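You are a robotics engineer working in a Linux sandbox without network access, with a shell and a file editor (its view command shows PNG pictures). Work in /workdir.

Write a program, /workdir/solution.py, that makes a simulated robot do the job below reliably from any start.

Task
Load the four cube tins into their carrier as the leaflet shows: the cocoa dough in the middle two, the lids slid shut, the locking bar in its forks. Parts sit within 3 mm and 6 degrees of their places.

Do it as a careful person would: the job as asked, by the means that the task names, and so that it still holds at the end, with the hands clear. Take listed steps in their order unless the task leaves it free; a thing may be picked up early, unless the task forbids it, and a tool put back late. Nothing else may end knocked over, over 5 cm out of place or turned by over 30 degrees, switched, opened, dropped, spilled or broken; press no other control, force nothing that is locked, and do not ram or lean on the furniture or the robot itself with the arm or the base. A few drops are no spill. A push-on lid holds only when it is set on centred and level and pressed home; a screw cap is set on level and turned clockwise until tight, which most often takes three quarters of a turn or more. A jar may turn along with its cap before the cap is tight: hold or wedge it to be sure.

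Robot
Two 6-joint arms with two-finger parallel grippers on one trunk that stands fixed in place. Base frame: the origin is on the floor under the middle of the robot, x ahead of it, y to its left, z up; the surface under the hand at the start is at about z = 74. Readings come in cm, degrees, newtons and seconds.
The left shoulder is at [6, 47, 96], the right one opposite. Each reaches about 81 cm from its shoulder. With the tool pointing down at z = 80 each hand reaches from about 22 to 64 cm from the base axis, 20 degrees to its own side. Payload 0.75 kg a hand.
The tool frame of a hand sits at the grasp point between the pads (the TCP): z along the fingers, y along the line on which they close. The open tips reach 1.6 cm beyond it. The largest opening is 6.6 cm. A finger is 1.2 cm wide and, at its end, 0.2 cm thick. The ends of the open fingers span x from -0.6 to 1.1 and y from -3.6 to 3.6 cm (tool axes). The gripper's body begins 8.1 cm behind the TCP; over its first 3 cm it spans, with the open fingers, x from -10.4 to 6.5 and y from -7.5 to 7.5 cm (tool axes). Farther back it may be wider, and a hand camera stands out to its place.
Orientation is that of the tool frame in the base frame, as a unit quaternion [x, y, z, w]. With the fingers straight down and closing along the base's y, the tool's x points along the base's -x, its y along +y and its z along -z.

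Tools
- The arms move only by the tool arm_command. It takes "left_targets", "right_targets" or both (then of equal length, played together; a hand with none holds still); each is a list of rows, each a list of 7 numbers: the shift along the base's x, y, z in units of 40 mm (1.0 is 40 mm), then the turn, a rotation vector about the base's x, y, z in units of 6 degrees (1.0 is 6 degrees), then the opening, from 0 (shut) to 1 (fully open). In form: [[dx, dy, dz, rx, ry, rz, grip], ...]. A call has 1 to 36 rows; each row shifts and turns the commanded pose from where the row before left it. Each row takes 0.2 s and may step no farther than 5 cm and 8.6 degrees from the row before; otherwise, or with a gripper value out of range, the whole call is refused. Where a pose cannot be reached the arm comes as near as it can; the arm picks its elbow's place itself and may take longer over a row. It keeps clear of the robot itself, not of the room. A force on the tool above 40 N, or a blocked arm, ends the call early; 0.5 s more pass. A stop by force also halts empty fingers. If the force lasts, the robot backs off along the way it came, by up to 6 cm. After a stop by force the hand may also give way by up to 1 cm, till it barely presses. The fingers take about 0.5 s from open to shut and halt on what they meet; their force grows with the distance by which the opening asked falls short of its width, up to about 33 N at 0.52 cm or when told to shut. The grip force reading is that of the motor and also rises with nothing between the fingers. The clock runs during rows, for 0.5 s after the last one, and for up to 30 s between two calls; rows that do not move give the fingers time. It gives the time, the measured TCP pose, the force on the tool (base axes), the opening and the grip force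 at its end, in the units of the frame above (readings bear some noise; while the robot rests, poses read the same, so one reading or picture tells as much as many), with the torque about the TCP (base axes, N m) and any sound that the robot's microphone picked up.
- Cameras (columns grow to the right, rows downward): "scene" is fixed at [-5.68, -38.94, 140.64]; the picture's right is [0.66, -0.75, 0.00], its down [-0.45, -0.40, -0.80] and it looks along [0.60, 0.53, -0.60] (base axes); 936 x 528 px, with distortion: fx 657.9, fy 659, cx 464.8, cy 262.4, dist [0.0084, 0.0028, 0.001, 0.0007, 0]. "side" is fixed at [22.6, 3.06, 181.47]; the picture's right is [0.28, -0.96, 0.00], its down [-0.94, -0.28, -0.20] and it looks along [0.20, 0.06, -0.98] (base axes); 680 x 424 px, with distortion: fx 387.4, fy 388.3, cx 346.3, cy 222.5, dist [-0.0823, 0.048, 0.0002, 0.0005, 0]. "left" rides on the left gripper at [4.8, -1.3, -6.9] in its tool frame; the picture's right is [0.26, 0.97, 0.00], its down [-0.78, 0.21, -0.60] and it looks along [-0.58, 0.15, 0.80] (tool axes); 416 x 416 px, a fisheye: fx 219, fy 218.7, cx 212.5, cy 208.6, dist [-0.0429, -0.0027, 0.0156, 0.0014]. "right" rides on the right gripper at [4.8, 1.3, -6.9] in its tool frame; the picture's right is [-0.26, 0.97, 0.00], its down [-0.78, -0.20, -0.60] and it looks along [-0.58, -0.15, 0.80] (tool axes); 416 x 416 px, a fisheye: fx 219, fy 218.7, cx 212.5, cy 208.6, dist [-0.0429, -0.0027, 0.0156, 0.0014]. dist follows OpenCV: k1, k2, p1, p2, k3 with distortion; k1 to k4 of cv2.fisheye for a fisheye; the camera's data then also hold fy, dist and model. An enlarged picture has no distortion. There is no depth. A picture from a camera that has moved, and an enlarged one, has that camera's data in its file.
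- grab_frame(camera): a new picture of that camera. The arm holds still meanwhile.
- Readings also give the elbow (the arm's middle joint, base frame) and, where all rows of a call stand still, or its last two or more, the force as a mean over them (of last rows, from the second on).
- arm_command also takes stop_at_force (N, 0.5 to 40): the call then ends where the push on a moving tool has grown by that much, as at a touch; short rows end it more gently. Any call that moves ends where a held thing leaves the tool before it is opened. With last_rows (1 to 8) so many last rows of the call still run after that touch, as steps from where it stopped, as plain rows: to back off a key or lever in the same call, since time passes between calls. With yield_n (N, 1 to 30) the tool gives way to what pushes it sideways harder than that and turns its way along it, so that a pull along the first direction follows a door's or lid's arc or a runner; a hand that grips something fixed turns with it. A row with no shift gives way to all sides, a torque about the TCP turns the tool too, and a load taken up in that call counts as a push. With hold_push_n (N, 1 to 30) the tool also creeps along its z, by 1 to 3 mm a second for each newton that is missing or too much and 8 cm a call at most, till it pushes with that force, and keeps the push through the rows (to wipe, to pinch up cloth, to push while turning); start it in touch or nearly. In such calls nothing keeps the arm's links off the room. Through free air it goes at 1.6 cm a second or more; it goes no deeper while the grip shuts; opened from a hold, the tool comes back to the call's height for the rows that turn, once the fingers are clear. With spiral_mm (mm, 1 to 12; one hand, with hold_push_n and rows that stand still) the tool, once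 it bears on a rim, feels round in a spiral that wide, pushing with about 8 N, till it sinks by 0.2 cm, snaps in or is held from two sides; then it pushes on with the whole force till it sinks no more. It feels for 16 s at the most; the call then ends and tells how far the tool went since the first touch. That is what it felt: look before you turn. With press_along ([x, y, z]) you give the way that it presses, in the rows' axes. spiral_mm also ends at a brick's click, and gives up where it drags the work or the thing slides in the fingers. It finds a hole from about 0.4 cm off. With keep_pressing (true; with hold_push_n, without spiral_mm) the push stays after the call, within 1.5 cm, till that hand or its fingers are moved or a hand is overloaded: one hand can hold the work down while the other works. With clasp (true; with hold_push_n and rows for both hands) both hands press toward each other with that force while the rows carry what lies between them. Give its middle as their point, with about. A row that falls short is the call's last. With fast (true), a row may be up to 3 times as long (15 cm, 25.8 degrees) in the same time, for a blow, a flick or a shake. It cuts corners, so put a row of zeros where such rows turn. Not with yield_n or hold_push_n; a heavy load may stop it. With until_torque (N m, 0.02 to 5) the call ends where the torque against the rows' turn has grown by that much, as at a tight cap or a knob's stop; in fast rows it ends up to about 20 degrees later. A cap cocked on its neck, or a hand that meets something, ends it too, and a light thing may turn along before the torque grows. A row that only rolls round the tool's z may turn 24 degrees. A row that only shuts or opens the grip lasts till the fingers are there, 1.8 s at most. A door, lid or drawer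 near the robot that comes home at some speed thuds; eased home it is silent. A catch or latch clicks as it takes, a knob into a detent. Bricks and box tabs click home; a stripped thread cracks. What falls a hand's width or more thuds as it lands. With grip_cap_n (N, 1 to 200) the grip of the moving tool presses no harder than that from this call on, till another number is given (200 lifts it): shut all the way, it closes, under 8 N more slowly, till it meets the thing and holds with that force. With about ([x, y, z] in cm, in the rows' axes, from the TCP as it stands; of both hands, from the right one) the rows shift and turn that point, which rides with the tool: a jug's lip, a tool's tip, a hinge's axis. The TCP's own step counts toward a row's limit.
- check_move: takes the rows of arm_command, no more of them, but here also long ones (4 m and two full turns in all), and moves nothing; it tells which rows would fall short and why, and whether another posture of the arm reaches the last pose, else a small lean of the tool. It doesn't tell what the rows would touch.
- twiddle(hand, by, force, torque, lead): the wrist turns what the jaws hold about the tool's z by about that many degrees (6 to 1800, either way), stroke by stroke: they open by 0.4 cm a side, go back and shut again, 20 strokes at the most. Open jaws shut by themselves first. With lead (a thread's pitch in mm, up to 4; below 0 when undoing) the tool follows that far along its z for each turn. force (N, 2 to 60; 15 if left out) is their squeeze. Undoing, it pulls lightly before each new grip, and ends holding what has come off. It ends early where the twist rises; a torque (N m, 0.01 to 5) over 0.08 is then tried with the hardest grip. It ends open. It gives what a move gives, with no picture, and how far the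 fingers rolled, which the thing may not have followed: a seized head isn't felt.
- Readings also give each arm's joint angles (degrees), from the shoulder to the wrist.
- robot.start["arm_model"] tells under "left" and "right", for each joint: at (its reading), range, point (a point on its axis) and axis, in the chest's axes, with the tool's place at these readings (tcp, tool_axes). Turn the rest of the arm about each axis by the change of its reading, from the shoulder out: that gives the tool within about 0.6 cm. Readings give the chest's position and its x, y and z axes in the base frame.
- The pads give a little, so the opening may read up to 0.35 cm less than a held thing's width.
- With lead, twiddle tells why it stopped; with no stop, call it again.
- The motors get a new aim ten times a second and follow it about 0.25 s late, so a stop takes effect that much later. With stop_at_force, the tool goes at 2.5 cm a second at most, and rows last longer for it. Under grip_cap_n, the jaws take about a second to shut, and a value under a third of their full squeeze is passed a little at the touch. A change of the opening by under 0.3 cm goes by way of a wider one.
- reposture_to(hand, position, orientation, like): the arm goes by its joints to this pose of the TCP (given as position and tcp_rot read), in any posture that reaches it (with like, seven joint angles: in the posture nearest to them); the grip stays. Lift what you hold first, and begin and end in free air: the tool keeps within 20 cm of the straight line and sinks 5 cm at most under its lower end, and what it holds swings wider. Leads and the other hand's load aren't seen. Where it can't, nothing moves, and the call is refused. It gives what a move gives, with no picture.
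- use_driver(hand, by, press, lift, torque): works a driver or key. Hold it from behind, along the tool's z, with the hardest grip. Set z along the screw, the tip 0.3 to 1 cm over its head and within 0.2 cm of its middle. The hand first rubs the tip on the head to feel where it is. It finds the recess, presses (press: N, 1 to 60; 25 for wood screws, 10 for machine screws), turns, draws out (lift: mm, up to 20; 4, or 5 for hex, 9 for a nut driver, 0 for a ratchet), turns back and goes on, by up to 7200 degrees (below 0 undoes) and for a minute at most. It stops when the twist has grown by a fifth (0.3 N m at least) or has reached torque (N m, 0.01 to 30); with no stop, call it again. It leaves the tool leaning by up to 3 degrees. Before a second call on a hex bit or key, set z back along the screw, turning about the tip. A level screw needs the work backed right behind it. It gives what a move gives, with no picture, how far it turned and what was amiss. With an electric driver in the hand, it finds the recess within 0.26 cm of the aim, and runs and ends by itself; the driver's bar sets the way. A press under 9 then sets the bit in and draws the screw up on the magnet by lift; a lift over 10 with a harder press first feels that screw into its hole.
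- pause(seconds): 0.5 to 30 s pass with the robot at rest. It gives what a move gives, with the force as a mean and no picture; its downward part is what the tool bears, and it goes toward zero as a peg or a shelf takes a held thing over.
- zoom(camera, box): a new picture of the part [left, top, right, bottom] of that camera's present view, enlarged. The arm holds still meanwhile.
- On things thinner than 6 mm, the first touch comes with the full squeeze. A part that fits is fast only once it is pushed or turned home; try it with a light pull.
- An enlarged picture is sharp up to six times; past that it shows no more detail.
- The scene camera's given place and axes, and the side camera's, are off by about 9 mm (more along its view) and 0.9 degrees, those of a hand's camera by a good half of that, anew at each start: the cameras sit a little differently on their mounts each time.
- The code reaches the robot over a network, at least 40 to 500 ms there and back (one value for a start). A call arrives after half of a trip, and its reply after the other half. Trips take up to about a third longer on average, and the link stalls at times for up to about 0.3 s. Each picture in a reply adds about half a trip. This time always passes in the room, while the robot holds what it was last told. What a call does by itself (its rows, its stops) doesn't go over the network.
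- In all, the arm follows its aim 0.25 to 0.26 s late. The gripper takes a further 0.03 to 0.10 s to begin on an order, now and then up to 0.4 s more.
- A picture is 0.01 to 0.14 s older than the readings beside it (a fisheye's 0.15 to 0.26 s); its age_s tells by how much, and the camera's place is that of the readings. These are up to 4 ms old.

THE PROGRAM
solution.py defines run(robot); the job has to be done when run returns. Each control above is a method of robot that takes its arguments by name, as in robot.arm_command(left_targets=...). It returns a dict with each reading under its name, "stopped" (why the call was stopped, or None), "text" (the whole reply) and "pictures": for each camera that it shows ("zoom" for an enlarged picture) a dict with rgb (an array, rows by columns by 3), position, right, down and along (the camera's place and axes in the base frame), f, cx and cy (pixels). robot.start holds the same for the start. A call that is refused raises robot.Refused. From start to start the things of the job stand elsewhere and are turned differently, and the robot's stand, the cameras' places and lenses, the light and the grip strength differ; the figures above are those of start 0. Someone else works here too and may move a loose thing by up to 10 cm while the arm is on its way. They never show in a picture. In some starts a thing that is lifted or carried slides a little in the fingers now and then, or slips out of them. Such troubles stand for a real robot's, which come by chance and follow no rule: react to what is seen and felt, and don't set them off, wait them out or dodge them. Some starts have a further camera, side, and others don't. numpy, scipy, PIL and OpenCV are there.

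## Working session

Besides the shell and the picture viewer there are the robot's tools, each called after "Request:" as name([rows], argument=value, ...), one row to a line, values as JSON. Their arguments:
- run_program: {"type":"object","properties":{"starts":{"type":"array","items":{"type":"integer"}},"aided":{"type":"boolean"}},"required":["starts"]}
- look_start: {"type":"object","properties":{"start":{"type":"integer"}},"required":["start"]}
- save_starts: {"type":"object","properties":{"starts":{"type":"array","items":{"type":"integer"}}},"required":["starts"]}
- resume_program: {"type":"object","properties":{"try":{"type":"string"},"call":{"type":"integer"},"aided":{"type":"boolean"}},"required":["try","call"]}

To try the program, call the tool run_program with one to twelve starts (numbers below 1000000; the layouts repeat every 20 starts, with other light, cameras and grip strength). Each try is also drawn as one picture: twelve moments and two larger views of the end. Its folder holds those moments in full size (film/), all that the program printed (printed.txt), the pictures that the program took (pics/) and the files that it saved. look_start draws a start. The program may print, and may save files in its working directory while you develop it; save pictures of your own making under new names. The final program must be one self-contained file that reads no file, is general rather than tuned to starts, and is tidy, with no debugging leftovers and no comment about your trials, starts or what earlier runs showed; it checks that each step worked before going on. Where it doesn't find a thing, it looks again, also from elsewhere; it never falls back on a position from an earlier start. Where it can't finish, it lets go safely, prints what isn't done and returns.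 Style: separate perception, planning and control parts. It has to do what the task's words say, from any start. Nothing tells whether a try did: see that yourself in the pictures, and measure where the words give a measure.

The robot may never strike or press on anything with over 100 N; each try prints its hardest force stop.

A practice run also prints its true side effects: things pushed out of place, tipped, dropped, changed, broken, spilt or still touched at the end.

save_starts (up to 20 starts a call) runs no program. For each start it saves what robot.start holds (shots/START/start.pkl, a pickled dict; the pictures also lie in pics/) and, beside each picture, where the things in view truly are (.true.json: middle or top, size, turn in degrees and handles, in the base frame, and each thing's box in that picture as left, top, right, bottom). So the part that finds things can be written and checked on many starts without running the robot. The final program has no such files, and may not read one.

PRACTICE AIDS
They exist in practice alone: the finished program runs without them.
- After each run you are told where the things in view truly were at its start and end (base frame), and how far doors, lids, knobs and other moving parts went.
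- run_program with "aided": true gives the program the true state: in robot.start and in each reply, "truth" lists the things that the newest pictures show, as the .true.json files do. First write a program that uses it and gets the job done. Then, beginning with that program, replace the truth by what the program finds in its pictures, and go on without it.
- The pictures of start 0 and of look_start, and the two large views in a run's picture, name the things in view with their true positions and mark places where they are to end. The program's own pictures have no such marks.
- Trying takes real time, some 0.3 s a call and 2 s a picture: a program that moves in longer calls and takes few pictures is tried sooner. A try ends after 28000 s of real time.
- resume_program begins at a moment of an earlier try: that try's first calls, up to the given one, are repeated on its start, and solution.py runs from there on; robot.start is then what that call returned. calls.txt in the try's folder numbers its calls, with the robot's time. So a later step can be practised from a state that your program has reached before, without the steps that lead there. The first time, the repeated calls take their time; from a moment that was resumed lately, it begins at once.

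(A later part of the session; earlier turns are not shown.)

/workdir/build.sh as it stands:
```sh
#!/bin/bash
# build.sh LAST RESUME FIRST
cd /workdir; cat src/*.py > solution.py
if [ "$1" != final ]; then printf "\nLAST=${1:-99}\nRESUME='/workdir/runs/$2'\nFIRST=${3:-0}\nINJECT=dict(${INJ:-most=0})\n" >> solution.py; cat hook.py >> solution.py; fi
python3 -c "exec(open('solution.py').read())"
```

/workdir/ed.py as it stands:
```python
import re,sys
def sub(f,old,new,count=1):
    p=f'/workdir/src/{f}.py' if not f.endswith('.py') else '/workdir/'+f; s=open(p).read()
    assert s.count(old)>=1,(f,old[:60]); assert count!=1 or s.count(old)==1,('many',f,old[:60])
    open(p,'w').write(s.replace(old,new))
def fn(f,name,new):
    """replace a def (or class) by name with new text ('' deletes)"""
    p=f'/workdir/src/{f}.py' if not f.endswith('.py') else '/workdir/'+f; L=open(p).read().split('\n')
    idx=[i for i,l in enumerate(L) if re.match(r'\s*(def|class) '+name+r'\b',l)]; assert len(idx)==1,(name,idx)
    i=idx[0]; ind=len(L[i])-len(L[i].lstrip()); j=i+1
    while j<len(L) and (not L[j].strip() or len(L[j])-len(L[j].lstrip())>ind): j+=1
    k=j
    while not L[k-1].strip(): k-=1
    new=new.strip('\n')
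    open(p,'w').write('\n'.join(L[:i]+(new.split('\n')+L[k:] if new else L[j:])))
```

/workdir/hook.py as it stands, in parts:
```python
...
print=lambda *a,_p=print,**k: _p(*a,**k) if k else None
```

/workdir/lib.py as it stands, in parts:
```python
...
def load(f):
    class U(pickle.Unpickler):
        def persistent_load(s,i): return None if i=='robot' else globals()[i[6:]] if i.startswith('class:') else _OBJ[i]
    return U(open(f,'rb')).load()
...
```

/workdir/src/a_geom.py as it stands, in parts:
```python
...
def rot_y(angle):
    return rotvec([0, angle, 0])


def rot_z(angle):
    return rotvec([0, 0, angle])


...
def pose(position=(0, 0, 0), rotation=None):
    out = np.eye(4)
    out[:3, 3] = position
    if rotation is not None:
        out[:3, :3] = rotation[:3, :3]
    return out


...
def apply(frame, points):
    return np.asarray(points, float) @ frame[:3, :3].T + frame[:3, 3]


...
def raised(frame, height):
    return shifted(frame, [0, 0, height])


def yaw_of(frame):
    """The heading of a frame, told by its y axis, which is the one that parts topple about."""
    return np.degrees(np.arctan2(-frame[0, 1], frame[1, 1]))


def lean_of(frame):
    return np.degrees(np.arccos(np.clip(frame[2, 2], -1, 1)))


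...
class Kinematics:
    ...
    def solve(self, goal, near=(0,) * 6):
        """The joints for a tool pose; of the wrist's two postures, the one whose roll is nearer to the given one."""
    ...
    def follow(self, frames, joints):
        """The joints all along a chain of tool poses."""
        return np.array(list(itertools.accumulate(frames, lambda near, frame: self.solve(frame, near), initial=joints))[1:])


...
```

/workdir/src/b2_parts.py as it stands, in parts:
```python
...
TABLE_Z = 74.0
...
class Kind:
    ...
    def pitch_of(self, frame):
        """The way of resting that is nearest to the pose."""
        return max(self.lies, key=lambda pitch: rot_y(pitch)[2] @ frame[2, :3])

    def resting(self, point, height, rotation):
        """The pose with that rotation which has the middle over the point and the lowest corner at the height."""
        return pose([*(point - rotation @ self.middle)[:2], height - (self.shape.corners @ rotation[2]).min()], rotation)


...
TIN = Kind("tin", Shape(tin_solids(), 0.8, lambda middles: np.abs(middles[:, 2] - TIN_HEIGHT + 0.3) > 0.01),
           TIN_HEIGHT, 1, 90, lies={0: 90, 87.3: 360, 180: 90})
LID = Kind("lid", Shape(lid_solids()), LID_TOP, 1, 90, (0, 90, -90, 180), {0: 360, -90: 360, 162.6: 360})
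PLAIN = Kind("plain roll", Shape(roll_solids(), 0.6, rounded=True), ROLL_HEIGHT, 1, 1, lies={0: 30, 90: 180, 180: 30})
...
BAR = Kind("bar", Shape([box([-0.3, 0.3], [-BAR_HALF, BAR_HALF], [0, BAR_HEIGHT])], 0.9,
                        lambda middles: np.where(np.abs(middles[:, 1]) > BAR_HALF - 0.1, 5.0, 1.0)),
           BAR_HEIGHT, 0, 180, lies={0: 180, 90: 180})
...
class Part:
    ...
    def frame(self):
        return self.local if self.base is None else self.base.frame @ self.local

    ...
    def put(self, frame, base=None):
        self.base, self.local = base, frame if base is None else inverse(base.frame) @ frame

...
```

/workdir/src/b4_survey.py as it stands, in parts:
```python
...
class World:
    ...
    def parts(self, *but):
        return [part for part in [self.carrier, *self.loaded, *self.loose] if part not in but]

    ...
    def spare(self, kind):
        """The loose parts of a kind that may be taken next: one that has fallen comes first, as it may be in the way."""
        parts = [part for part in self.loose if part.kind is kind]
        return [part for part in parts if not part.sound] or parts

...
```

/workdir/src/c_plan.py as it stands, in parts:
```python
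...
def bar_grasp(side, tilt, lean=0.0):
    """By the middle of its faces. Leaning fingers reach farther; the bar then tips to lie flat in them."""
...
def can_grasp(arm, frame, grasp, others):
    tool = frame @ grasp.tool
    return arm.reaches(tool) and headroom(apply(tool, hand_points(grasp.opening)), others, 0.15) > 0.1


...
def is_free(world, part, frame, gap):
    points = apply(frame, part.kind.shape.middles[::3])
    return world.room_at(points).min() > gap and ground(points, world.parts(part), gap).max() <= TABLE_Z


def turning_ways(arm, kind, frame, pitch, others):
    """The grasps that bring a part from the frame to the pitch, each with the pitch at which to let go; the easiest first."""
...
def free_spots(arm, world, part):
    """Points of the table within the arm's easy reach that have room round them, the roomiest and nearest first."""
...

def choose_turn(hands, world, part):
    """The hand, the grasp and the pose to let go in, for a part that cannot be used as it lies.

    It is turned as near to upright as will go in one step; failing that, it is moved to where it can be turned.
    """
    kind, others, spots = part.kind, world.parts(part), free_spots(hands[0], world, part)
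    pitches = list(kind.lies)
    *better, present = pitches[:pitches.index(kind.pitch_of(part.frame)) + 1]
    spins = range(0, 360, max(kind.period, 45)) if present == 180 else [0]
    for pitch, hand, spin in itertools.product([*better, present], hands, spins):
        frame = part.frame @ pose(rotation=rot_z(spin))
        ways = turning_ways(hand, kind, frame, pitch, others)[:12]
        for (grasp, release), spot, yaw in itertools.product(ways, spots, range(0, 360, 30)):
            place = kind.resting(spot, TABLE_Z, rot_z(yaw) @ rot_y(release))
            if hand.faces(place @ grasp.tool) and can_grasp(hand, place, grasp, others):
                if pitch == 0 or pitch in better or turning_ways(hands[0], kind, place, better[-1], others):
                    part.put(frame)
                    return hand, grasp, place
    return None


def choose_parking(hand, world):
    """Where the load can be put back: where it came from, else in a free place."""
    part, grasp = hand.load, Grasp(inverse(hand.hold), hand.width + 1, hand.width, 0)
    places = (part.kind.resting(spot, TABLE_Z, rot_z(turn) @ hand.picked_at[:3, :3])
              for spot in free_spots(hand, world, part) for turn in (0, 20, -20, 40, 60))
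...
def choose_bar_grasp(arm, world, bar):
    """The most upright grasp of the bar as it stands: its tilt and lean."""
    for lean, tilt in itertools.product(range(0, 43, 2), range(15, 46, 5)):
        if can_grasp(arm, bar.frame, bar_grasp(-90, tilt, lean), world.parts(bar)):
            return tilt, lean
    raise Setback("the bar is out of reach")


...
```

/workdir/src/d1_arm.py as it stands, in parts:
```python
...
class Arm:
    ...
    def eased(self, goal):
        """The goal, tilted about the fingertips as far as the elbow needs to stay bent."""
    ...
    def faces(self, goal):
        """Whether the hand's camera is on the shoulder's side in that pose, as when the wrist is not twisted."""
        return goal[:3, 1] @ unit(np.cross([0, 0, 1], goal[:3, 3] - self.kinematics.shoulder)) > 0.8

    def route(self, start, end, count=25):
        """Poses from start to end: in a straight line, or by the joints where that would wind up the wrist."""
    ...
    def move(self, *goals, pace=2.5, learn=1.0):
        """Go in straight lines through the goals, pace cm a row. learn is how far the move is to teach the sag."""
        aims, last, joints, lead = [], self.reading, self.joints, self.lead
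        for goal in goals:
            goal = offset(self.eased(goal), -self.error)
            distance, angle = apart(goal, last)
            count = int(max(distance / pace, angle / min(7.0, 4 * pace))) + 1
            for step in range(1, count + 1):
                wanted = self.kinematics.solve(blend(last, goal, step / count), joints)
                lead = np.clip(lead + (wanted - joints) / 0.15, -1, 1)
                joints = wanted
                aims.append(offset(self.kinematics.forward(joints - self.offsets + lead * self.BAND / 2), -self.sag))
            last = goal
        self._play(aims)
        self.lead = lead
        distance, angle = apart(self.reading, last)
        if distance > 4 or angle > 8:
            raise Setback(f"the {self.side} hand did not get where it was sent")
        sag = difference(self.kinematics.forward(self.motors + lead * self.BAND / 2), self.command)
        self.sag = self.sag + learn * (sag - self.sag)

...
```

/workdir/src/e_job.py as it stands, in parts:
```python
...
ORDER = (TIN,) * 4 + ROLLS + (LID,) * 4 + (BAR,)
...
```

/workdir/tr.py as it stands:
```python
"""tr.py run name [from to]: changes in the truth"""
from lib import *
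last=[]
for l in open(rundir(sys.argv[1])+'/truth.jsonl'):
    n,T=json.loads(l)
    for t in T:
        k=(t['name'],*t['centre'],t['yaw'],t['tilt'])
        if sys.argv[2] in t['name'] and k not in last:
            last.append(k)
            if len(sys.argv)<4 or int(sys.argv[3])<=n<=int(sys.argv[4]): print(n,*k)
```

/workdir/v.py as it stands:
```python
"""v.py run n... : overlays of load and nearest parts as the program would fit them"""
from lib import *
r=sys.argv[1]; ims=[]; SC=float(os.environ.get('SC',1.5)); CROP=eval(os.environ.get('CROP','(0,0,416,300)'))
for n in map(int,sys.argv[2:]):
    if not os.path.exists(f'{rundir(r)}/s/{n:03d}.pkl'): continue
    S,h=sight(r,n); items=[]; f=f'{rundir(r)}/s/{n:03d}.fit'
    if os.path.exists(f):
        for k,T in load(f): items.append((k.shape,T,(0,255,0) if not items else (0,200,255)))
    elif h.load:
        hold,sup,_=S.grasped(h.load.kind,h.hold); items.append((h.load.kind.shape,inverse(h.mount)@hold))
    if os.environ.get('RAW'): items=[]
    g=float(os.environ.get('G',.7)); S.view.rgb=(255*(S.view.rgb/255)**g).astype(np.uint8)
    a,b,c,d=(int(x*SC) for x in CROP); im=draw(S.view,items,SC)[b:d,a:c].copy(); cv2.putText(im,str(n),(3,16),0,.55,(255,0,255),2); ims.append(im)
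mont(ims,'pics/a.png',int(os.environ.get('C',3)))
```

```bash
cd /workdir && cat lib.py; sed -n 30,36p runs/037_start19/calls.txt | cut -c1-400; grep -n STOPPED runs/037_start19/log.txt; cat runs/037_start19/printed.txt | head
```

```text
from dev import *
import time,sys
for f in sorted(glob.glob('/workdir/src/*.py')):
    if 'c_arm0' not in f: exec(compile(open(f).read(),f,'exec'))
np.set_printoptions(precision=2,floatmode='fixed',sign=' ')
KINDS={'tin carrier':CARRIER,'cube tin':TIN,'sliding lid':LID,'frozen plain dough roll':PLAIN,'frozen cocoa dough roll':COCOA,'locking bar':BAR}
fr=lambda t: pose([*t['centre'][:2],t['foot_top_z'][0]],rot_z(t['yaw']+90))
_K={k.name:k for k in (CARRIER,TIN,LID,PLAIN,COCOA,BAR)}
_OBJ={**{n:k for n,k in _K.items()},**{n+'.shape':k.shape for n,k in _K.items()},'F1':FINGERS[1],'F-1':FINGERS[-1]}
def load(f):
    class U(pickle.Unpickler):
        def persistent_load(s,i): return None if i=='robot' else globals()[i[6:]] if i.startswith('class:') else _OBJ[i]
    return U(open(f,'rb')).load()
def rundir(r): return glob.glob(f'/workdir/runs/{r}*')[0] if not os.path.isdir(f'/workdir/runs/{r}') else f'/workdir/runs/{r}'
def sight(r,n):
    d=load(f'{rundir(r)}/s/{n:03d}.pkl'); d['pic']['rgb']=np.array(Image.open(f'{rundir(r)}/s/{n:03d}.png'))
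    h=Hand.__new__(Hand); h.__dict__.update(d['hand']); h.world=W=World(); W.carrier,W.loaded,W.loose=d['parts']
    if W.carrier: W.carrier.local=pose(W.carrier.local[:3,3],rot_z(yaw_of(W.carrier.local)))
    st=start(0); h.kinematics=d.get('kin') or Kinematics(st['arm_model'][h.side],pose(st['chest position'],np.array(st['chest axes']).T))
    if 'motors' not in d['hand']: h.motors,h.offsets=d['hand']['joints'],np.zeros(6)
    S=Sight(View(d['pic']),h); S.reading=d['hand'].get('reading',S.reading)
    h.look=lambda *a,**k: S; h.truth=d['truth']
    return S,h
def survey(f):
    r,ns,errs,C=pickle.load(open(f if '/' in f else f'/workdir/sv/{f}.pkl','rb')); SH=[sight(r,n) for n in ns]; W=SH[4][1].world
    W.carrier=W.carrier or Part(CARRIER,None); W.carrier.put(C)
    for (s,h),e in zip(SH,errs): s.error=e
    T={(t['name'],*t['centre']):t for s,h in SH for t in h.truth or [] if t['name'] in KINDS}
    return W,[s for s,h in SH],list(T.values())
30 94.1 s arm_command
31 94.3 s grab_frame
32 96.5 s arm_command
33 96.7 s grab_frame
34 98.3 s arm_command
35 99.6 s arm_command
36 101.8 s arm_command
8:[119] STOPPED stopped in row 27 (left hand): the force on the tool passed its limit at 40 N (the reading [5.0, -1.8, 0.5]
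```

```bash
cd /workdir && cat > t50.py <<'E'
from lib import *
job=load(f'runs/{sys.argv[1]}')[1]; h=job.left; W=job.world
bar=W.spare(BAR)[0]; print(bar.frame, h.tool, h.joints)
g=choose_bar_grasp(h,W,bar); print(g); G=bar_grasp(-90,*g)
goal=raised(bar.frame@G.tool,4.6); print(goal)
path=h.route(h.eased(h.tool),h.eased(goal))
for f,j in zip(path[::2],h.kinematics.follow(path,h.joints)[::2]): print(f[:3,3],j)
E
python3 t50.py 037_start19/state117.pkl; python3 t50.py 037_start19/state157.pkl | head -12
```

```text
[[ 1.00  0.01 -0.00 62.39]
 [-0.01  1.00  0.01 18.89]
 [ 0.00 -0.01  1.00 75.80]
 [ 0.00  0.00  0.00  1.00]] [[-0.98  0.01  0.21 35.97]
 [ 0.01  1.00 -0.01 41.86]
 [-0.21 -0.01 -0.98 98.78]
 [ 0.00  0.00  0.00  1.00]] [ 10.16 -17.68 123.93  -1.55  61.54   9.95]
(25, 0)
[[ 0.01  1.00 -0.00 62.38]
 [ 0.90 -0.01 -0.43 19.19]
 [-0.43  0.00 -0.90 82.89]
 [ 0.00  0.00  0.00  1.00]]
[ 35.97  41.86  98.78] [ 10.78 -16.20 121.94  -1.85  62.22  10.65]
[ 38.17  39.97  97.46] [ 12.10 -11.30 120.07   0.39  58.05   3.73]
[ 40.37  38.09  96.13] [ 13.15  -6.16 117.58   3.00  54.52  -3.88]
[ 42.57  36.20  94.81] [ 13.99  -0.84 114.42   5.96  51.78 -12.09]
[ 44.77  34.31  93.48] [ 14.69   4.66 110.56   9.16  49.93 -20.73]
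[ 46.97  32.42  92.16] [ 15.29  10.31 105.94  12.44  49.05 -29.55]
[ 49.17  30.53  90.83] [ 15.82  16.13 100.49  15.59  49.18 -38.30]
[ 51.37  28.64  89.51] [ 16.32  22.16  94.11  18.42  50.36 -46.70]
[ 53.58  26.75  88.19] [ 16.79  28.49  86.64  20.77  52.58 -54.54]
[ 55.78  24.86  86.86] [ 17.27  35.25  77.80  22.56  55.92 -61.64]
[ 57.98  22.97  85.54] [ 17.76  42.73  67.03  23.79  60.54 -67.86]
[ 60.18  21.08  84.21] [ 18.27  51.60  53.03  24.47  66.98 -72.94]
[ 62.38  19.19  82.89] [ 18.80  64.90  29.69  24.64  77.96 -75.65]
[[ 1.00  0.01 -0.01 62.36]
 [-0.01  1.00  0.01 18.81]
 [ 0.01 -0.01  1.00 75.97]
 [ 0.00  0.00  0.00  1.00]] [[-0.98  0.02  0.18 35.99]
 [ 0.02  1.00  0.01 41.62]
 [-0.18  0.01 -0.98 99.58]
 [ 0.00  0.00  0.00  1.00]] [ 11.35 -16.72 121.26  -2.71  65.31  11.16]
(25, 0)
[[ 0.01  1.00  0.00 62.34]
 [ 0.90 -0.01 -0.43 19.11]
 [-0.43  0.01 -0.90 83.06]
 [ 0.00  0.00  0.00  1.00]]
```

```bash
cd /workdir && python3 - <<'E'
from ed import *
sub('d1_arm','''            count = int(max(distance / pace, angle / min(7.0, 4 * pace))) + 1
''','''            swing = np.abs(self.kinematics.solve(goal, joints) - joints)[:3].max()
            count = int(max(distance / pace, angle / min(7.0, 4 * pace), swing / 7)) + 1
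''')
E
cat > t51.py <<'E'
from lib import *
import random
rng=random.Random(int(sys.argv[1]))
for f,kind in (('035_start17/state*',TIN),('035_start17/state*',PLAIN),('035_start17/state*',LID)):
    jobs=[load(g)[1] for g in glob.glob('runs/'+f)+glob.glob('runs/035_start18/state*')]
    jobs=[j for j in jobs if j.surveyed and len(j.world.loaded)<13 and ORDER[len(j.world.loaded)] is kind]
    for pitch in list(kind.lies)[1:]:
        for k in range(5):
            job=copy.copy(rng.choice(jobs)); W=job.world; part=W.spare(kind)[0]; old=part.frame
            while 1:
                F=kind.resting(np.array([rng.uniform(35,62),rng.uniform(-15,50),0]),TABLE_Z,rot_z(rng.uniform(0,360))@rot_y(pitch))
                if is_free(W,part,F,0.3): break
            part.put(F); part.sound=False; out=[]; t=time.time()
            for step in range(4):
                c=choose_turn((job.left,job.right),W,part)
                if not c: out.append('NONE'); break
                h,g,place=c; out.append('%s lean %.0f>%.0f tilt %.0f>%.0f'%(h.side[0],lean_of(part.frame),lean_of(place),180-lean_of(part.frame@g.tool),180-lean_of(place@g.tool)))
                p=kind.pitch_of(place) if not(kind is LID and lean_of(place)<74) else 0
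                part.put(kind.resting(apply(place,kind.middle),TABLE_Z,rot_z(yaw_of(place))@rot_y(p)))
                if p==0: break
            print(kind.name,pitch,F[:2,3],round(yaw_of(F)),out,'%.0fs'%(time.time()-t),flush=True); part.put(old); part.sound=True
E
export OMP_NUM_THREADS=1 OPENBLAS_NUM_THREADS=1; timeout 550 python3 t51.py 0
```

```text
tin 87.3 [ 51.74  49.28] -143 ['l lean 87>16 tilt 35>36'] 0s
tin 87.3 [ 38.12  37.11] 43 ['l lean 87>16 tilt 35>36'] 0s
tin 87.3 [ 34.51  44.99] 67 ['l lean 87>16 tilt 35>36'] 0s
tin 87.3 [ 50.14  44.79] -155 ['l lean 87>16 tilt 35>36'] 0s
tin 87.3 [ 59.58  37.46] 47 ['l lean 87>87 tilt 3>3', 'l lean 87>24 tilt 11>52'] 0s
tin 180 [ 54.23  43.68] -130 ['l lean 180>111 tilt 32>37', 'l lean 87>87 tilt 3>3', 'l lean 87>87 tilt 3>3', 'l lean 87>87 tilt 3>3'] 1s
tin 180 [ 56.04 -12.68] 97 ['r lean 180>111 tilt 32>37', 'l lean 87>16 tilt 35>36'] 1s
tin 180 [ 49.81   4.07] 172 ['l lean 180>111 tilt 32>37', 'l lean 87>16 tilt 35>36'] 0s
tin 180 [ 47.99   6.91] -73 ['l lean 180>111 tilt 32>37', 'l lean 87>16 tilt 35>36'] 1s
tin 180 [ 56.77  49.45] 31 ['l lean 180>111 tilt 16>53', 'l lean 87>16 tilt 35>36'] 1s
plain roll 90 [ 38.14  19.23] 104 ['l lean 90>24 tilt 30>36'] 0s
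plain roll 90 [ 36.90  40.03] -53 ['l lean 90>24 tilt 30>36'] 0s
plain roll 90 [ 35.71  44.66] 78 ['l lean 90>24 tilt 30>36'] 0s
plain roll 90 [ 47.29  20.69] -115 ['l lean 90>24 tilt 30>36'] 0s
plain roll 90 [ 58.83  51.38] -131 ['l lean 90>24 tilt 30>36'] 0s
plain roll 180 [ 49.66  45.54] 3 ['l lean 180>114 tilt 32>34', 'l lean 90>24 tilt 30>36'] 2s
plain roll 180 [ 41.94  35.97] -57 ['l lean 180>114 tilt 32>34', 'l lean 90>24 tilt 30>36'] 2s
plain roll 180 [ 54.39  37.46] 24 ['l lean 180>114 tilt 24>42', 'l lean 90>24 tilt 22>44'] 2s
plain roll 180 [ 48.95  44.51] 24 ['l lean 180>114 tilt 32>34', 'l lean 90>24 tilt 30>36'] 2s
plain roll 180 [ 36.10 -14.01] -56 ['l lean 180>114 tilt 32>34', 'l lean 90>24 tilt 30>36'] 2s
lid -90 [ 47.14   9.41] 138 ['l lean 90>60 tilt 2>30'] 0s
lid -90 [ 55.28  44.27] 74 ['l lean 90>60 tilt 2>30'] 0s
lid -90 [ 57.51  47.94] -141 ['l lean 90>60 tilt 2>30'] 0s
lid -90 [34.60 -3.19] -178 ['l lean 90>60 tilt 6>31'] 0s
lid -90 [45.74 -4.51] -23 ['r lean 90>60 tilt 2>30'] 0s
lid 162.6 [ 42.64  38.90] 20 ['l lean 163>72 tilt 39>52'] 0s
lid 162.6 [47.90 -5.76] -40 ['l lean 163>114 tilt 41>42', 'l lean 90>60 tilt 2>30'] 0s
lid 162.6 [52.13 -8.12] -162 ['r lean 163>72 tilt 39>52'] 0s
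lid 162.6 [ 40.24  36.04] -80 ['l lean 163>72 tilt 39>52'] 0s
lid 162.6 [ 38.39  44.38] -72 ['l lean 163>72 tilt 39>52'] 0s
```

```bash
cd /workdir && python3 - <<'E'
from ed import *
fn('c_plan','choose_turn','''
def choose_turn(hands, world, part):
    """The hand, the grasp and the pose to let go in, for a part that cannot be used as it lies.

    It is turned as near to upright as will go in one step; failing that, it is moved to where it can be turned.
    """
    def moves(arm, start, goal):
        ways = turning_ways(arm, kind, start, goal, others)[:12]
        for (way, release), spot, yaw in itertools.product(ways, spots, range(0, 360, 30)):
            end = kind.resting(spot, TABLE_Z, rot_z(yaw) @ rot_y(release))
            if arm.faces(end @ way.tool) and can_grasp(arm, end, way, others):
                yield way, end

    kind, others, spots = part.kind, world.parts(part), free_spots(hands[0], world, part)
    pitches = list(kind.lies)
    *better, present = pitches[:pitches.index(kind.pitch_of(part.frame)) + 1]
    spins = range(0, 360, max(kind.period, 45)) if present == 180 else [0]
    for pitch, hand, spin in itertools.product([*better, present], hands, spins):
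        frame = part.frame @ pose(rotation=rot_z(spin))
        for grasp, place in moves(hand, frame, pitch):
            if pitch == 0 or pitch in better or any(moves(hands[0], place, better[-1])):
                part.put(frame)
                return hand, grasp, place
    return None
''')
E
export OMP_NUM_THREADS=1 OPENBLAS_NUM_THREADS=1; (timeout 550 python3 t51.py 0 > /tmp/a &  timeout 550 python3 t51.py 1 > /tmp/b; wait); cat /tmp/a /tmp/b | grep "NONE\|', '.*', '\| [0-9][0-9]s"; INJ="tin=.15,roll=.15,lid=.12,most=2,rows=(1,14)" ./build.sh 99
```

```text
tin 180 [ 54.23  43.68] -130 ['l lean 180>111 tilt 32>37', 'l lean 87>87 tilt 3>3', 'l lean 87>24 tilt 11>52'] 1s
tin 180 [ 47.97  33.34] 146 ['l lean 180>111 tilt 24>45', 'l lean 87>87 tilt 3>3', 'l lean 87>24 tilt 19>44'] 1s
```

Request:
run_program(starts=[13,20,21,22,23,24,25,26], aided=true)

```text
start 13: the program ran to its end; ended at 1828 s after 887 calls; force stops 0; side effects: none; picture: runs/038_start13/film.png
truly, at the start (base frame, cm): tin carrier middle [62.0, 17.2, 77.2], turned -88.0 degrees; cube tin middle [44.6, 38.0, 76.7], turned -63.0 degrees; frozen plain dough roll middle [44.1, 26.2, 76.4], turned -97.0 degrees; sliding lid middle [39.5, -5.9, 75.4], turned -103.0 degrees; cube tin middle [45.6, 48.4, 76.7], turned -74.0 degrees; frozen cocoa dough roll middle [42.4, 12.3, 76.4], turned -27.0 degrees; sliding lid middle [40.4, -15.0, 75.4], turned -92.0 degrees; cube tin middle [64.5, 40.5, 76.7], turned -79.0 degrees; frozen cocoa dough roll middle [41.5, 5.4, 76.4], turned 43.0 degrees; sliding lid middle [51.4, -5.7, 75.4], turned -84.0 degrees; cube tin middle [56.9, 51.4, 76.7], turned -114.0 degrees; frozen plain dough roll middle [43.2, 19.3, 76.4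], turned 113.0 degrees; sliding lid middle [66.8, -10.0, 75.4], turned -67.0 degrees; locking bar middle [70.1, 17.5, 74.8], turned -87.0 degrees; dough tray middle [42.8, 15.8, 74.4], turned -97.0 degrees; valve cage middle [46.5, -28.5, 75.5], turned -90.0 degrees
truly, at the end (base frame, cm): tin carrier middle [59.8, 18.6, 77.2], turned -94.0 degrees; cube tin middle [59.6, 7.1, 77.1], turned -94.0 degrees; frozen plain dough roll middle [59.6, 7.1, 76.7], turned -102.0 degrees; sliding lid middle [59.4, 7.2, 80.5], turned -95.0 degrees; cube tin middle [60.1, 14.7, 77.1], turned -94.0 degrees; frozen cocoa dough roll middle [60.1, 14.8, 76.7], turned -58.0 degrees; sliding lid middle [60.5, 22.3, 80.5], turned -94.0 degrees; cube tin middle [61.2, 29.9, 77.1], turned -94.0 degrees; frozen cocoa dough roll middle [60.6, 22.3, 76.7], turned 13.0 degrees; sliding lid middle [60.0, 14.7, 80.5], turned -94.0 degrees; cube tin middle [60.6, 22.3, 77.1], turned -94.0 degrees; frozen plain dough roll middle [61.2, 29.9, 76.7], turned 68.0 degrees; sliding lid middle [61.0, 29.8, 80.5], turned -94.0 degrees; locking bar middle [56.6, 18.8, 79.2], turned -94.0 degrees; valve cage middle [46.5, -28.5, 75.5], turned -90.0 degrees; filling spout middle [45.9, -40.7, 76.7], turned -90.0 degrees

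start 20: the program ran to its end; ended at 1741 s after 725 calls; force stops 0; side effects: none; picture: runs/038_start20/film.png
truly, at the start (base frame, cm): tin carrier middle [60.7, 17.5, 77.2], turned -86.0 degrees; cube tin middle [43.7, 40.1, 76.7], turned -114.0 degrees; frozen plain dough roll middle [47.2, 25.8, 76.4], turned -85.0 degrees; sliding lid middle [42.2, -5.7, 75.4], turned -110.0 degrees; cube tin middle [47.6, 48.8, 76.7], turned -84.0 degrees; frozen cocoa dough roll middle [48.5, 11.8, 76.4], turned -15.0 degrees; sliding lid middle [40.8, -15.8, 75.4], turned -113.0 degrees; cube tin middle [54.4, 40.8, 76.7], turned -92.0 degrees; frozen cocoa dough roll middle [49.1, 4.8, 76.4], turned 55.0 degrees; sliding lid middle [64.9, -8.4, 75.4], turned -103.0 degrees; cube tin middle [57.4, 54.0, 76.7], turned -98.0 degrees; frozen plain dough roll middle [47.9, 18.8, 76.4], turned 125.0 degrees; sliding lid middle [53.2, -9.7, 75.4], turned -67.0 degrees; locking bar middle [68.6, 20.2, 74.8], turned -88.0 degrees; dough tray middle [48.2, 15.3, 74.4], turned -85.0 degrees; valve cage middle [46.5, -28.5, 75.5], turned -90.0 degrees
truly, at the end (base frame, cm): tin carrier middle [59.5, 18.7, 77.2], turned -91.0 degrees; cube tin middle [60.0, 14.8, 77.1], turned -91.0 degrees; frozen plain dough roll middle [60.0, 7.2, 76.7], turned -111.0 degrees; sliding lid middle [59.8, 7.2, 80.5], turned -91.0 degrees; cube tin middle [60.1, 22.4, 77.1], turned -91.0 degrees; frozen cocoa dough roll middle [60.0, 14.8, 76.7], turned -39.0 degrees; sliding lid middle [59.9, 14.8, 80.5], turned -90.0 degrees; cube tin middle [60.1, 30.0, 77.1], turned -91.0 degrees; frozen cocoa dough roll middle [60.1, 22.4, 76.7], turned 28.0 degrees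; sliding lid middle [60.0, 30.0, 80.5], turned -91.0 degrees; cube tin middle [59.9, 7.2, 77.1], turned -91.0 degrees; frozen plain dough roll middle [60.2, 30.1, 76.7], turned 100.0 degrees; sliding lid middle [60.0, 22.4, 80.5], turned -89.0 degrees; locking bar middle [56.3, 18.8, 79.2], turned -91.0 degrees; valve cage middle [46.5, -28.5, 75.5], turned -90.0 degrees; filling spout middle [45.9, -40.7, 76.7], turned -90.0 degrees

start 21: the program ran to its end; ended at 975 s after 412 calls; force stops 0; side effects: none; picture: runs/038_start21/film.png
truly, at the start (base frame, cm): tin carrier middle [58.7, 17.0, 77.2], turned -93.0 degrees; cube tin middle [40.3, 35.2, 76.7], turned -90.0 degrees; frozen plain dough roll middle [42.8, 25.5, 76.4], turned -90.0 degrees; sliding lid middle [42.9, -5.4, 75.4], turned -99.0 degrees; cube tin middle [34.2, 43.2, 76.7], turned -86.0 degrees; frozen cocoa dough roll middle [42.7, 11.5, 76.4], turned -20.0 degrees; sliding lid middle [33.4, -7.4, 75.4], turned -86.0 degrees; cube tin middle [59.3, 39.2, 76.7], turned -90.0 degrees; frozen cocoa dough roll middle [42.7, 4.5, 76.4], turned 50.0 degrees; sliding lid middle [54.0, -6.4, 75.4], turned -81.0 degrees; cube tin middle [47.9, 43.5, 76.7], turned -99.0 degrees; frozen plain dough roll middle [42.8, 18.5, 76.4], turned 120.0 degrees; sliding lid middle [65.7, -15.7, 75.4], turned -87.0 degrees; locking bar middle [69.1, 15.1, 74.8], turned -85.0 degrees; valve cage middle [46.5, -28.5, 75.5], turned -90.0 degrees; dough tray middle [42.8, 15.0, 74.4], turned -90.0 degrees
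truly, at the end (base frame, cm): tin carrier middle [58.7, 17.0, 77.2], turned -93.0 degrees; cube tin middle [59.4, 20.8, 77.1], turned -93.0 degrees; frozen plain dough roll middle [58.9, 5.7, 76.7], turned -142.0 degrees; sliding lid middle [42.9, -5.4, 75.4], turned -99.0 degrees; cube tin middle [59.1, 13.2, 77.1], turned -93.0 degrees; frozen cocoa dough roll middle [59.5, 13.0, 76.4], turned -95.0 degrees; sliding lid middle [33.4, -7.4, 75.4], turned -86.0 degrees; cube tin middle [58.7, 5.7, 77.1], turned -93.0 degrees; frozen cocoa dough roll middle [42.7, 4.5, 76.4], turned 50.0 degrees; sliding lid middle [54.0, -6.4, 75.4], turned -81.0 degrees; cube tin middle [59.8, 28.4, 77.1], turned -93.0 degrees; frozen plain dough roll middle [42.8, 18.5, 76.4], turned 120.0 degrees; sliding lid middle [65.7, -15.7, 75.4], turned -87.0 degrees; locking bar middle [64.5, 45.1, 74.8], turned -80.0 degrees; valve cage middle [46.5, -28.5, 75.5], turned -90.0 degrees; filling spout middle [45.9, -40.7, 76.7], turned -90.0 degrees

start 22: the program ran to its end; ended at 1787 s after 893 calls; force stops 0; side effects: none; picture: runs/038_start22/film.png
truly, at the start (base frame, cm): tin carrier middle [57.6, 17.1, 77.2], turned -98.0 degrees; cube tin middle [43.0, 39.6, 76.7], turned -119.0 degrees; frozen plain dough roll middle [44.8, 29.1, 76.4], turned -97.0 degrees; sliding lid middle [42.1, -1.3, 75.4], turned -93.0 degrees; cube tin middle [39.8, 50.1, 76.7], turned -54.0 degrees; frozen cocoa dough roll middle [43.1, 15.2, 76.4], turned -27.0 degrees; sliding lid middle [38.9, -16.7, 75.4], turned -88.0 degrees; cube tin middle [65.0, 45.0, 76.7], turned -110.0 degrees; frozen cocoa dough roll middle [42.2, 8.3, 76.4], turned 43.0 degrees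; sliding lid middle [54.0, -6.7, 75.4], turned -98.0 degrees; cube tin middle [56.2, 44.0, 76.7], turned -88.0 degrees; frozen plain dough roll middle [43.9, 22.1, 76.4], turned 113.0 degrees; sliding lid middle [65.7, -14.7, 75.4], turned -112.0 degrees; locking bar middle [71.0, 22.9, 74.8], turned -95.0 degrees; dough tray middle [43.5, 18.7, 74.4], turned -97.0 degrees; valve cage middle [46.5, -28.5, 75.5], turned -90.0 degrees
truly, at the end (base frame, cm): tin carrier middle [57.7, 17.1, 77.2], turned -98.0 degrees; cube tin middle [58.8, 20.7, 77.1], turned -97.0 degrees; frozen plain dough roll middle [59.6, 28.2, 76.7], turned -36.0 degrees; sliding lid middle [56.7, 5.6, 79.1], turned -97.0 degrees; cube tin middle [57.8, 13.2, 77.1], turned -97.0 degrees; frozen cocoa dough roll middle [57.8, 13.2, 76.7], turned -60.0 degrees; sliding lid middle [57.7, 13.1, 80.5], turned -97.0 degrees; cube tin middle [65.0, 44.8, 76.7], turned -111.0 degrees; frozen cocoa dough roll middle [58.7, 20.7, 76.7], turned 5.0 degrees; sliding lid middle [58.6, 20.8, 80.5], turned -96.0 degrees; cube tin middle [59.7, 28.2, 77.1], turned -98.0 degrees; frozen plain dough roll middle [56.9, 5.7, 76.4], turned 82.0 degrees; sliding lid middle [59.6, 28.2, 80.5], turned -98.0 degrees; locking bar middle [54.5, 17.6, 79.2], turned -97.0 degrees; valve cage middle [46.5, -28.5, 75.5], turned -90.0 degrees; filling spout middle [45.9, -40.7, 76.7], turned -90.0 degrees

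start 23: the program ran to its end; ended at 1306 s after 542 calls; force stops 0; side effects: none; picture: runs/038_start23/film.png
truly, at the start (base frame, cm): tin carrier middle [60.0, 17.8, 77.2], turned -92.0 degrees; cube tin middle [42.3, 39.4, 76.7], turned -87.0 degrees; frozen plain dough roll middle [44.5, 29.6, 76.4], turned -91.0 degrees; sliding lid middle [46.5, -6.0, 75.4], turned -94.0 degrees; cube tin middle [42.9, 52.2, 76.7], turned -97.0 degrees; frozen cocoa dough roll middle [44.3, 15.6, 76.4], turned -21.0 degrees; sliding lid middle [41.6, -16.0, 75.4], turned -57.0 degrees; cube tin middle [65.0, 44.5, 76.7], turned -75.0 degrees; frozen cocoa dough roll middle [44.2, 8.6, 76.4], turned 49.0 degrees; sliding lid middle [59.7, -6.0, 75.4], turned -120.0 degrees; cube tin middle [62.3, 54.0, 76.7], turned -90.0 degrees; frozen plain dough roll middle [44.4, 22.6, 76.4], turned 119.0 degrees; sliding lid middle [55.6, -17.4, 75.4], turned -112.0 degrees; locking bar middle [68.2, 19.8, 74.8], turned -87.0 degrees; valve cage middle [46.5, -28.5, 75.5], turned -90.0 degrees; valve ball middle [48.5, -36.1, 75.5], turned -90.0 degrees
truly, at the end (base frame, cm): tin carrier middle [54.5, 22.3, 77.2], turned -91.0 degrees; cube tin middle [54.8, 10.9, 77.1], turned -91.0 degrees; frozen plain dough roll middle [54.8, 10.9, 76.7], turned -148.0 degrees; sliding lid middle [46.5, -6.0, 75.4], turned -94.0 degrees; cube tin middle [55.0, 18.5, 77.1], turned -91.0 degrees; frozen cocoa dough roll middle [55.0, 18.6, 76.7], turned -48.0 degrees; sliding lid middle [41.6, -16.0, 75.4], turned -57.0 degrees; cube tin middle [55.2, 33.7, 77.1], turned -91.0 degrees; frozen cocoa dough roll middle [52.8, 52.0, 76.0], turned 57.0 degrees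; sliding lid middle [59.7, -6.0, 75.4], turned -120.0 degrees; cube tin middle [55.1, 26.1, 77.1], turned -91.0 degrees; frozen plain dough roll middle [44.4, 22.6, 76.4], turned 119.0 degrees; sliding lid middle [55.6, -17.4, 75.4], turned -112.0 degrees; locking bar middle [36.9, 22.2, 74.8], turned -89.0 degrees; valve cage middle [46.5, -28.5, 75.5], turned -90.0 degrees; filling spout middle [45.9, -40.7, 76.7], turned -90.0 degrees

start 24: the program ran to its end; ended at 1332 s after 633 calls; force stops 0; side effects: none; picture: runs/038_start24/film.png
truly, at the start (base frame, cm): tin carrier middle [62.6, 16.8, 77.2], turned -89.0 degrees; cube tin middle [41.7, 39.1, 76.7], turned -106.0 degrees; frozen plain dough roll middle [49.0, 27.9, 76.4], turned -110.0 degrees; sliding lid middle [45.8, -5.2, 75.4], turned -119.0 degrees; cube tin middle [40.5, 50.9, 76.7], turned -123.0 degrees; frozen cocoa dough roll middle [44.3, 14.7, 76.4], turned -40.0 degrees; sliding lid middle [46.4, -16.0, 75.4], turned -68.0 degrees; cube tin middle [50.6, 39.2, 76.7], turned -88.0 degrees; frozen cocoa dough roll middle [41.9, 8.1, 76.4], turned 30.0 degrees; sliding lid middle [58.0, -5.7, 75.4], turned -94.0 degrees; cube tin middle [64.7, 48.3, 76.7], turned -54.0 degrees; frozen plain dough roll middle [46.6, 21.3, 76.4], turned 100.0 degrees; sliding lid middle [62.8, -16.8, 75.4], turned -113.0 degrees; locking bar middle [69.8, 24.3, 74.8], turned -88.0 degrees; dough tray middle [45.4, 18.0, 74.4], turned -110.0 degrees; valve cage middle [46.5, -28.5, 75.5], turned -90.0 degrees
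truly, at the end (base frame, cm): tin carrier middle [60.8, 17.7, 77.2], turned -95.0 degrees; cube tin middle [61.0, 13.8, 77.1], turned -95.0 degrees; frozen plain dough roll middle [60.3, 6.3, 76.7], turned -114.0 degrees; sliding lid middle [60.2, 6.3, 80.5], turned -95.0 degrees; cube tin middle [60.3, 6.3, 77.1], turned -95.0 degrees; frozen cocoa dough roll middle [61.0, 13.9, 76.7], turned -70.0 degrees; sliding lid middle [61.5, 21.5, 80.5], turned -93.0 degrees; cube tin middle [61.7, 21.4, 77.1], turned -95.0 degrees; frozen cocoa dough roll middle [61.6, 21.5, 76.7], turned 0.0 degrees; sliding lid middle [60.9, 13.8, 80.5], turned -95.0 degrees; cube tin middle [62.3, 29.0, 77.1], turned -95.0 degrees; frozen plain dough roll middle [62.1, 29.1, 76.7], turned 68.0 degrees; sliding lid middle [62.2, 29.0, 80.5], turned -95.0 degrees; locking bar middle [57.6, 18.1, 79.2], turned -95.0 degrees; valve cage middle [46.5, -28.5, 75.5], turned -90.0 degrees; filling spout middle [45.9, -40.7, 76.7], turned -90.0 degrees

start 25: the program ran to its end; ended at 1554 s after 751 calls; force stops 0; side effects: none; picture: runs/038_start25/film.png
truly, at the start (base frame, cm): tin carrier middle [59.2, 16.5, 77.2], turned -88.0 degrees; cube tin middle [41.2, 41.2, 76.7], turned -85.0 degrees; frozen plain dough roll middle [45.9, 31.0, 76.4], turned -95.0 degrees; sliding lid middle [44.7, -1.8, 75.4], turned -110.0 degrees; cube tin middle [41.8, 50.7, 76.7], turned -101.0 degrees; frozen cocoa dough roll middle [44.7, 17.1, 76.4], turned -25.0 degrees; sliding lid middle [42.9, -13.9, 75.4], turned -69.0 degrees; cube tin middle [57.1, 40.7, 76.7], turned -74.0 degrees; frozen cocoa dough roll middle [44.0, 10.1, 76.4], turned 45.0 degrees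; sliding lid middle [55.8, -6.4, 75.4], turned -91.0 degrees; cube tin middle [60.5, 51.7, 76.7], turned -115.0 degrees; frozen plain dough roll middle [45.3, 24.0, 76.4], turned 115.0 degrees; sliding lid middle [55.3, -16.6, 75.4], turned -59.0 degrees; locking bar middle [67.8, 12.0, 74.8], turned -90.0 degrees; dough tray middle [45.0, 20.5, 74.4], turned -95.0 degrees; valve cage middle [46.5, -28.5, 75.5], turned -90.0 degrees
truly, at the end (base frame, cm): tin carrier middle [58.0, 17.2, 77.2], turned -91.0 degrees; cube tin middle [58.5, 13.3, 77.1], turned -91.0 degrees; frozen plain dough roll middle [58.5, 5.7, 76.7], turned -96.0 degrees; sliding lid middle [58.2, 5.6, 80.5], turned -91.0 degrees; cube tin middle [58.7, 20.9, 77.1], turned -91.0 degrees; sliding lid middle [58.4, 13.2, 80.5], turned -91.0 degrees; cube tin middle [58.4, 5.7, 77.1], turned -91.0 degrees; sliding lid middle [58.5, 20.9, 80.5], turned -90.0 degrees; cube tin middle [58.9, 28.5, 77.1], turned -91.0 degrees; frozen plain dough roll middle [58.8, 28.6, 76.7], turned 90.0 degrees; sliding lid middle [58.7, 28.5, 80.5], turned -91.0 degrees; locking bar middle [54.9, 17.3, 79.2], turned -91.0 degrees; valve cage middle [46.5, -28.5, 75.5], turned -90.0 degrees; filling spout middle [45.9, -40.7, 76.7], turned -90.0 degrees; valve ball middle [48.5, -36.1, 75.5], turned -90.0 degrees; hopper lid middle [57.5, -28.2, 75.6], turned -90.0 degrees

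start 26: the program ran to its end; ended at 1438 s after 749 calls; force stops 0; side effects: none; picture: runs/038_start26/film.png
truly, at the start (base frame, cm): tin carrier middle [61.1, 16.8, 77.2], turned -93.0 degrees; cube tin middle [35.4, 30.6, 76.7], turned -89.0 degrees; frozen plain dough roll middle [46.4, 25.4, 76.4], turned -96.0 degrees; sliding lid middle [41.1, -6.2, 75.4], turned -95.0 degrees; cube tin middle [48.5, 42.4, 76.7], turned -93.0 degrees; frozen cocoa dough roll middle [45.0, 11.5, 76.4], turned -26.0 degrees; sliding lid middle [39.5, -15.6, 75.4], turned -101.0 degrees; cube tin middle [61.3, 39.1, 76.7], turned -92.0 degrees; frozen cocoa dough roll middle [44.3, 4.5, 76.4], turned 44.0 degrees; sliding lid middle [52.7, -6.9, 75.4], turned -94.0 degrees; cube tin middle [64.1, 54.3, 76.7], turned -76.0 degrees; frozen plain dough roll middle [45.7, 18.4, 76.4], turned 114.0 degrees; sliding lid middle [66.4, -17.2, 75.4], turned -105.0 degrees; locking bar middle [69.5, 14.4, 74.8], turned -87.0 degrees; dough tray middle [45.3, 14.9, 74.4], turned -96.0 degrees; valve cage middle [46.5, -28.5, 75.5], turned -90.0 degrees
truly, at the end (base frame, cm): tin carrier middle [59.3, 17.7, 77.2], turned -95.0 degrees; cube tin middle [58.8, 6.3, 77.1], turned -95.0 degrees; frozen plain dough roll middle [58.9, 6.3, 76.7], turned -102.0 degrees; sliding lid middle [58.7, 6.2, 80.5], turned -95.0 degrees; cube tin middle [59.5, 13.9, 77.1], turned -96.0 degrees; frozen cocoa dough roll middle [59.6, 13.9, 76.7], turned -58.0 degrees; sliding lid middle [59.4, 13.8, 80.5], turned -96.0 degrees; cube tin middle [60.9, 29.0, 77.1], turned -95.0 degrees; frozen cocoa dough roll middle [60.1, 21.7, 76.7], turned 9.0 degrees; sliding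 lid middle [60.1, 21.6, 80.5], turned -96.0 degrees; cube tin middle [60.2, 21.5, 77.1], turned -95.0 degrees; frozen plain dough roll middle [60.9, 29.0, 76.7], turned 83.0 degrees; sliding lid middle [60.8, 29.0, 80.5], turned -95.0 degrees; locking bar middle [56.1, 18.0, 79.2], turned -95.0 degrees; valve cage middle [46.5, -28.5, 75.5], turned -90.0 degrees; filling spout middle [45.9, -40.7, 76.7], turned -90.0 degrees
```

```bash
cd /workdir; ./sb 038
```

```text
start13 38 start_afresh0: missing ['plain roll'] | 424 roll7: injected drop | 430 start_afresh7: plain roll slipped out of fingers | 611 close_tin9: injected drop | 617 start_afresh9: lid slipped out of fingers | 887 lock12: == end 13 1827.4 1610
start20 420 relay_lid9: injected drop | 422 start_afresh9: lid slipped out of fingers | 515 close_tin10: injected drop | 521 start_afresh10: lid slipped out of fingers | 605 close_tin11: lid is not where it was | 725 lock12: == end 13 1740.4 1422
start21 233 roll5: injected drop | 239 start_afresh5: cocoa roll slipped out of fingers | 279 fit_in5: cocoa roll does not sit right | 319 fit_in5: cocoa roll does not sit right | 359 fit_in5: cocoa roll does not sit right | 412 start_afresh5: == end 5 975.3 864
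start22 131 tin1: injected drop | 137 start_afresh1: tin slipped out of fingers | 207 tin2: carrier is not where it was | 287 roll4: stopped in row 21 (left hand): held thing left tool; comma | 293 start_afresh4: plain roll slipped out of fingers | 764 lock12: bar is not where it was | 803 lock12: bar is not where it was | 893 lock12: == end 13 1787.2 1567
start23 172 roll4: injected drop | 178 start_afresh4: plain roll slipped out of fingers | 276 roll6: injected drop | 282 start_afresh6: cocoa roll slipped out of fingers | 542 turn_over6: == end 6 1305.9 1117
start24 171 tin2: injected drop | 177 start_afresh2: tin slipped out of fingers | 633 lock12: == end 13 1331.3 1196
start25 165 tin2: tin is not where it was | 583 relay_lid11: injected drop | 585 start_afresh11: lid slipped out of fingers | 751 lock12: == end 13 1554.2 1388
start26 133 tin1: tin is not where it was | 569 relay_lid11: injected drop | 571 start_afresh11: lid slipped out of fingers | 749 lock12: == end 13 1437.6 1349
```

```bash
cd /workdir && ./lg 038_start22 60 135 | cut -c1-150; ./lg 038_start23 | sed -n '/\[276\]/,$p' | head -50 | cut -c1-150
```

```text
038_start22
[80] STRAY lid [55.14 .23 75.48] lean 168 sup .00 true [54.0, -6.7, 75.4] 0
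[87] STRAY lid [56.13 -25.37 73.93] lean 10 sup .19 true [57.5, -28.2, 75.6] 0
[94] STRAY lid [66.08 -14.47 74.51] lean 2 sup .55 true [65.7, -14.7, 75.4] 0
[95] survey missing []
[95] == load_tin 0 t 246.4 real 305
[96] l grip 6.6 -> 6.59
[98] l tin .78 tip [-.84 .25 8.34]
[100] l tin .81 tip [-.31 .10 6.67]
[102] l tin .78 tip [-.37 -.03 3.98]
[104] l grip .0 -> 5.61
[108] l carrier .57 load [.25 -11.06 3.77 .20 1.42 -.18] .74 true [.29 -3.49 3.60] 1
[110] l carrier .56 load [.14 -11.38 2.51 .29 .42 -.36] .71 true [.20 -3.71 2.30] 1
[112] l carrier .56 load [.56 -11.44 2.66 -.09 -.47 .15] .74 true [.55 -3.86 2.50] 1
[114] l carrier .57 load [.53 -11.52 .66 -.40 -.59 -.00] .69 true [.53 -3.86 .50] 1
[115] l grip 6.41 -> 6.42
[117] l tin .57 tip [-.08 -.30 8.07]
[117] CONFIRM tin [-.01 -.24 .00 -.57 .24 .30]
[117] == load_tin 1 t 281.5 real 335
[118] l grip 6.6 -> 6.42
[120] l tin .75 tip [-.34 -.26 10.25]
[122] l tin .74 tip [-.33 -.29 6.62]
[124] l tin .73 tip [-.42 .01 6.50]
[126] l tin .71 tip [-.45 .04 3.86]
[128] l grip .0 -> 5.56
[131] SETBACK injected drop
[131] == start_afresh 1 t 302.8 real 370
[135] r grip 6.6 -> 6.58
[276] SETBACK injected drop
[276] == start_afresh 6 t 616.1 real 595
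[282] HOLD cocoa roll dtip [.04 -.37 -.11] turn [-1.51 -4.06 -.07] .36
[282] SETBACK the cocoa roll slipped out of the fingers
[282] == start_afresh 6 t 624.7 real 599
[312] STRAY cocoa roll [49.51 19.93 76.73] lean 96 sup .68 true [49.5, 19.8, 76.4] 81
[313] survey missing []
[313] == turn_over 6 t 722.5 real 679
[313] TURN left lean 96 -> 90 tilt 5 -> 2 [47.00 48.00]
[322] l cocoa roll x4 .68 tip [.34 .20 1.86]
[324] l grip .0 -> 3.42
[326] HOLD cocoa roll dtip [.07 -.02 -.03] turn [.04 5.81 -.08] .69
[332] == start_afresh 6 t 761.1 real 702
[362] STRAY cocoa roll [48.96 47.71 76.01] lean 86 sup .79 true [49.0, 47.7, 75.8] 90
[363] survey missing []
[363] == turn_over 6 t 853.6 real 771
[363] TURN left lean 86 -> 16 tilt 34 -> 36 [56.02 47.72]
[370] l cocoa roll x3 .62 tip [.13 .09 1.78]
[372] l grip .0 -> 3.42
[380] == start_afresh 6 t 884.9 real 792
[410] STRAY cocoa roll [55.86 47.27 76.28] lean 174 sup .83 true [56.1, 47.3, 75.9] 174
[411] survey missing []
[411] == turn_over 6 t 980.1 real 875
[411] TURN left lean 174 -> 114 tilt 22 -> 50 [59.92 53.91]
[424] l cocoa roll x5 .78 tip [.08 -.02 2.12]
[426] l grip .0 -> 3.53
[434] == start_afresh 6 t 1025.8 real 901
[464] STRAY cocoa roll [59.80 52.51 75.97] lean 88 sup .74 true [60.0, 52.5, 75.7] 91
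[465] survey missing []
[465] == turn_over 6 t 1122.0 real 973
[465] TURN left lean 90 -> 90 tilt 2 -> 2 [52.00 53.00]
[474] l cocoa roll x4 .79 tip [.40 -.12 1.83]
[476] l grip .0 -> 3.41
[484] == start_afresh 6 t 1156.5 real 994
[514] STRAY cocoa roll [53.84 53.02 76.00] lean 86 sup .77 true [54.2, 53.0, 75.7] 91
[515] survey missing []
[515] == turn_over 6 t 1254.2 real 1088
[515] TURN left lean 86 -> 24 tilt 26 -> 36 [53.30 52.59]
[524] l cocoa roll x4 .62 tip [.25 .07 1.71]
[526] l grip .0 -> 3.41
[542] == end 6 1305.9 1117
```

```bash
cd /workdir && ./lg 038_start22 0 80 1| cut -c1-170; SC=1 C=4 CROP="(0,0,416,330)" python3 v.py 038_start22 $(ls runs/038_start22/s | grep png | sed 's/.png//' | awk '$1>=36 && $1<=66'); python3 tr.py 038_start22 carrier 0 120
```

```text
038_start22
[0] == start_afresh 0 t 0 real 0
[4] r grip 6.6 -> 6.58
[8] l grip 6.6 -> 6.59
[24] survey missing []
[24] == fetch_bar 0 t 48.0 real 110
[25] l grip 2.6 -> 2.61
[27] l bar {71.2 22.8 -5.4 sh .67 de [-.02 .12 .26] } .74 tip [-.61 .47 3.71]
[29] l bar {71.2 22.8 -5.4 sh .50 de [.01 .09 .22] } .71 tip [.06 -.13 3.81]
[31] l bar {71.2 22.8 -5.4 sh .57 de [-.07 .17 .12] } .72 tip [.06 -.10 3.18]
[33] l bar {71.2 22.8 -5.4 sh .69 de [-.10 .14 .17] } .71 tip [.06 .01 1.42]
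[37] l bar {71.2 22.8 -5.4 sh .69 de [-.12 .06 .16] } .70 tip [-.03 -.03 1.22]
[39] l grip .0 -> .57
[41] HOLD bar dtip [-.13 .09 .32] turn [.59 -4.83 .77] .61
[48] l grip 2.57 -> 2.52
[50] l bar {51.0 33.0 1.3 sh .72 de [.19 .25 1.04] } .62 tip [.15 .12 5.82]
[50] == start_afresh 0 t 117.6 real 163
[54] r grip 6.6 -> 6.58
[58] l grip 6.6 -> 6.59
[80] STRAY lid [55.14 .23 75.48] lean 168 sup .00 true [54.0, -6.7, 75.4] 0
10 tin carrier 57.6 17.1 77.2 -98.0 0
```

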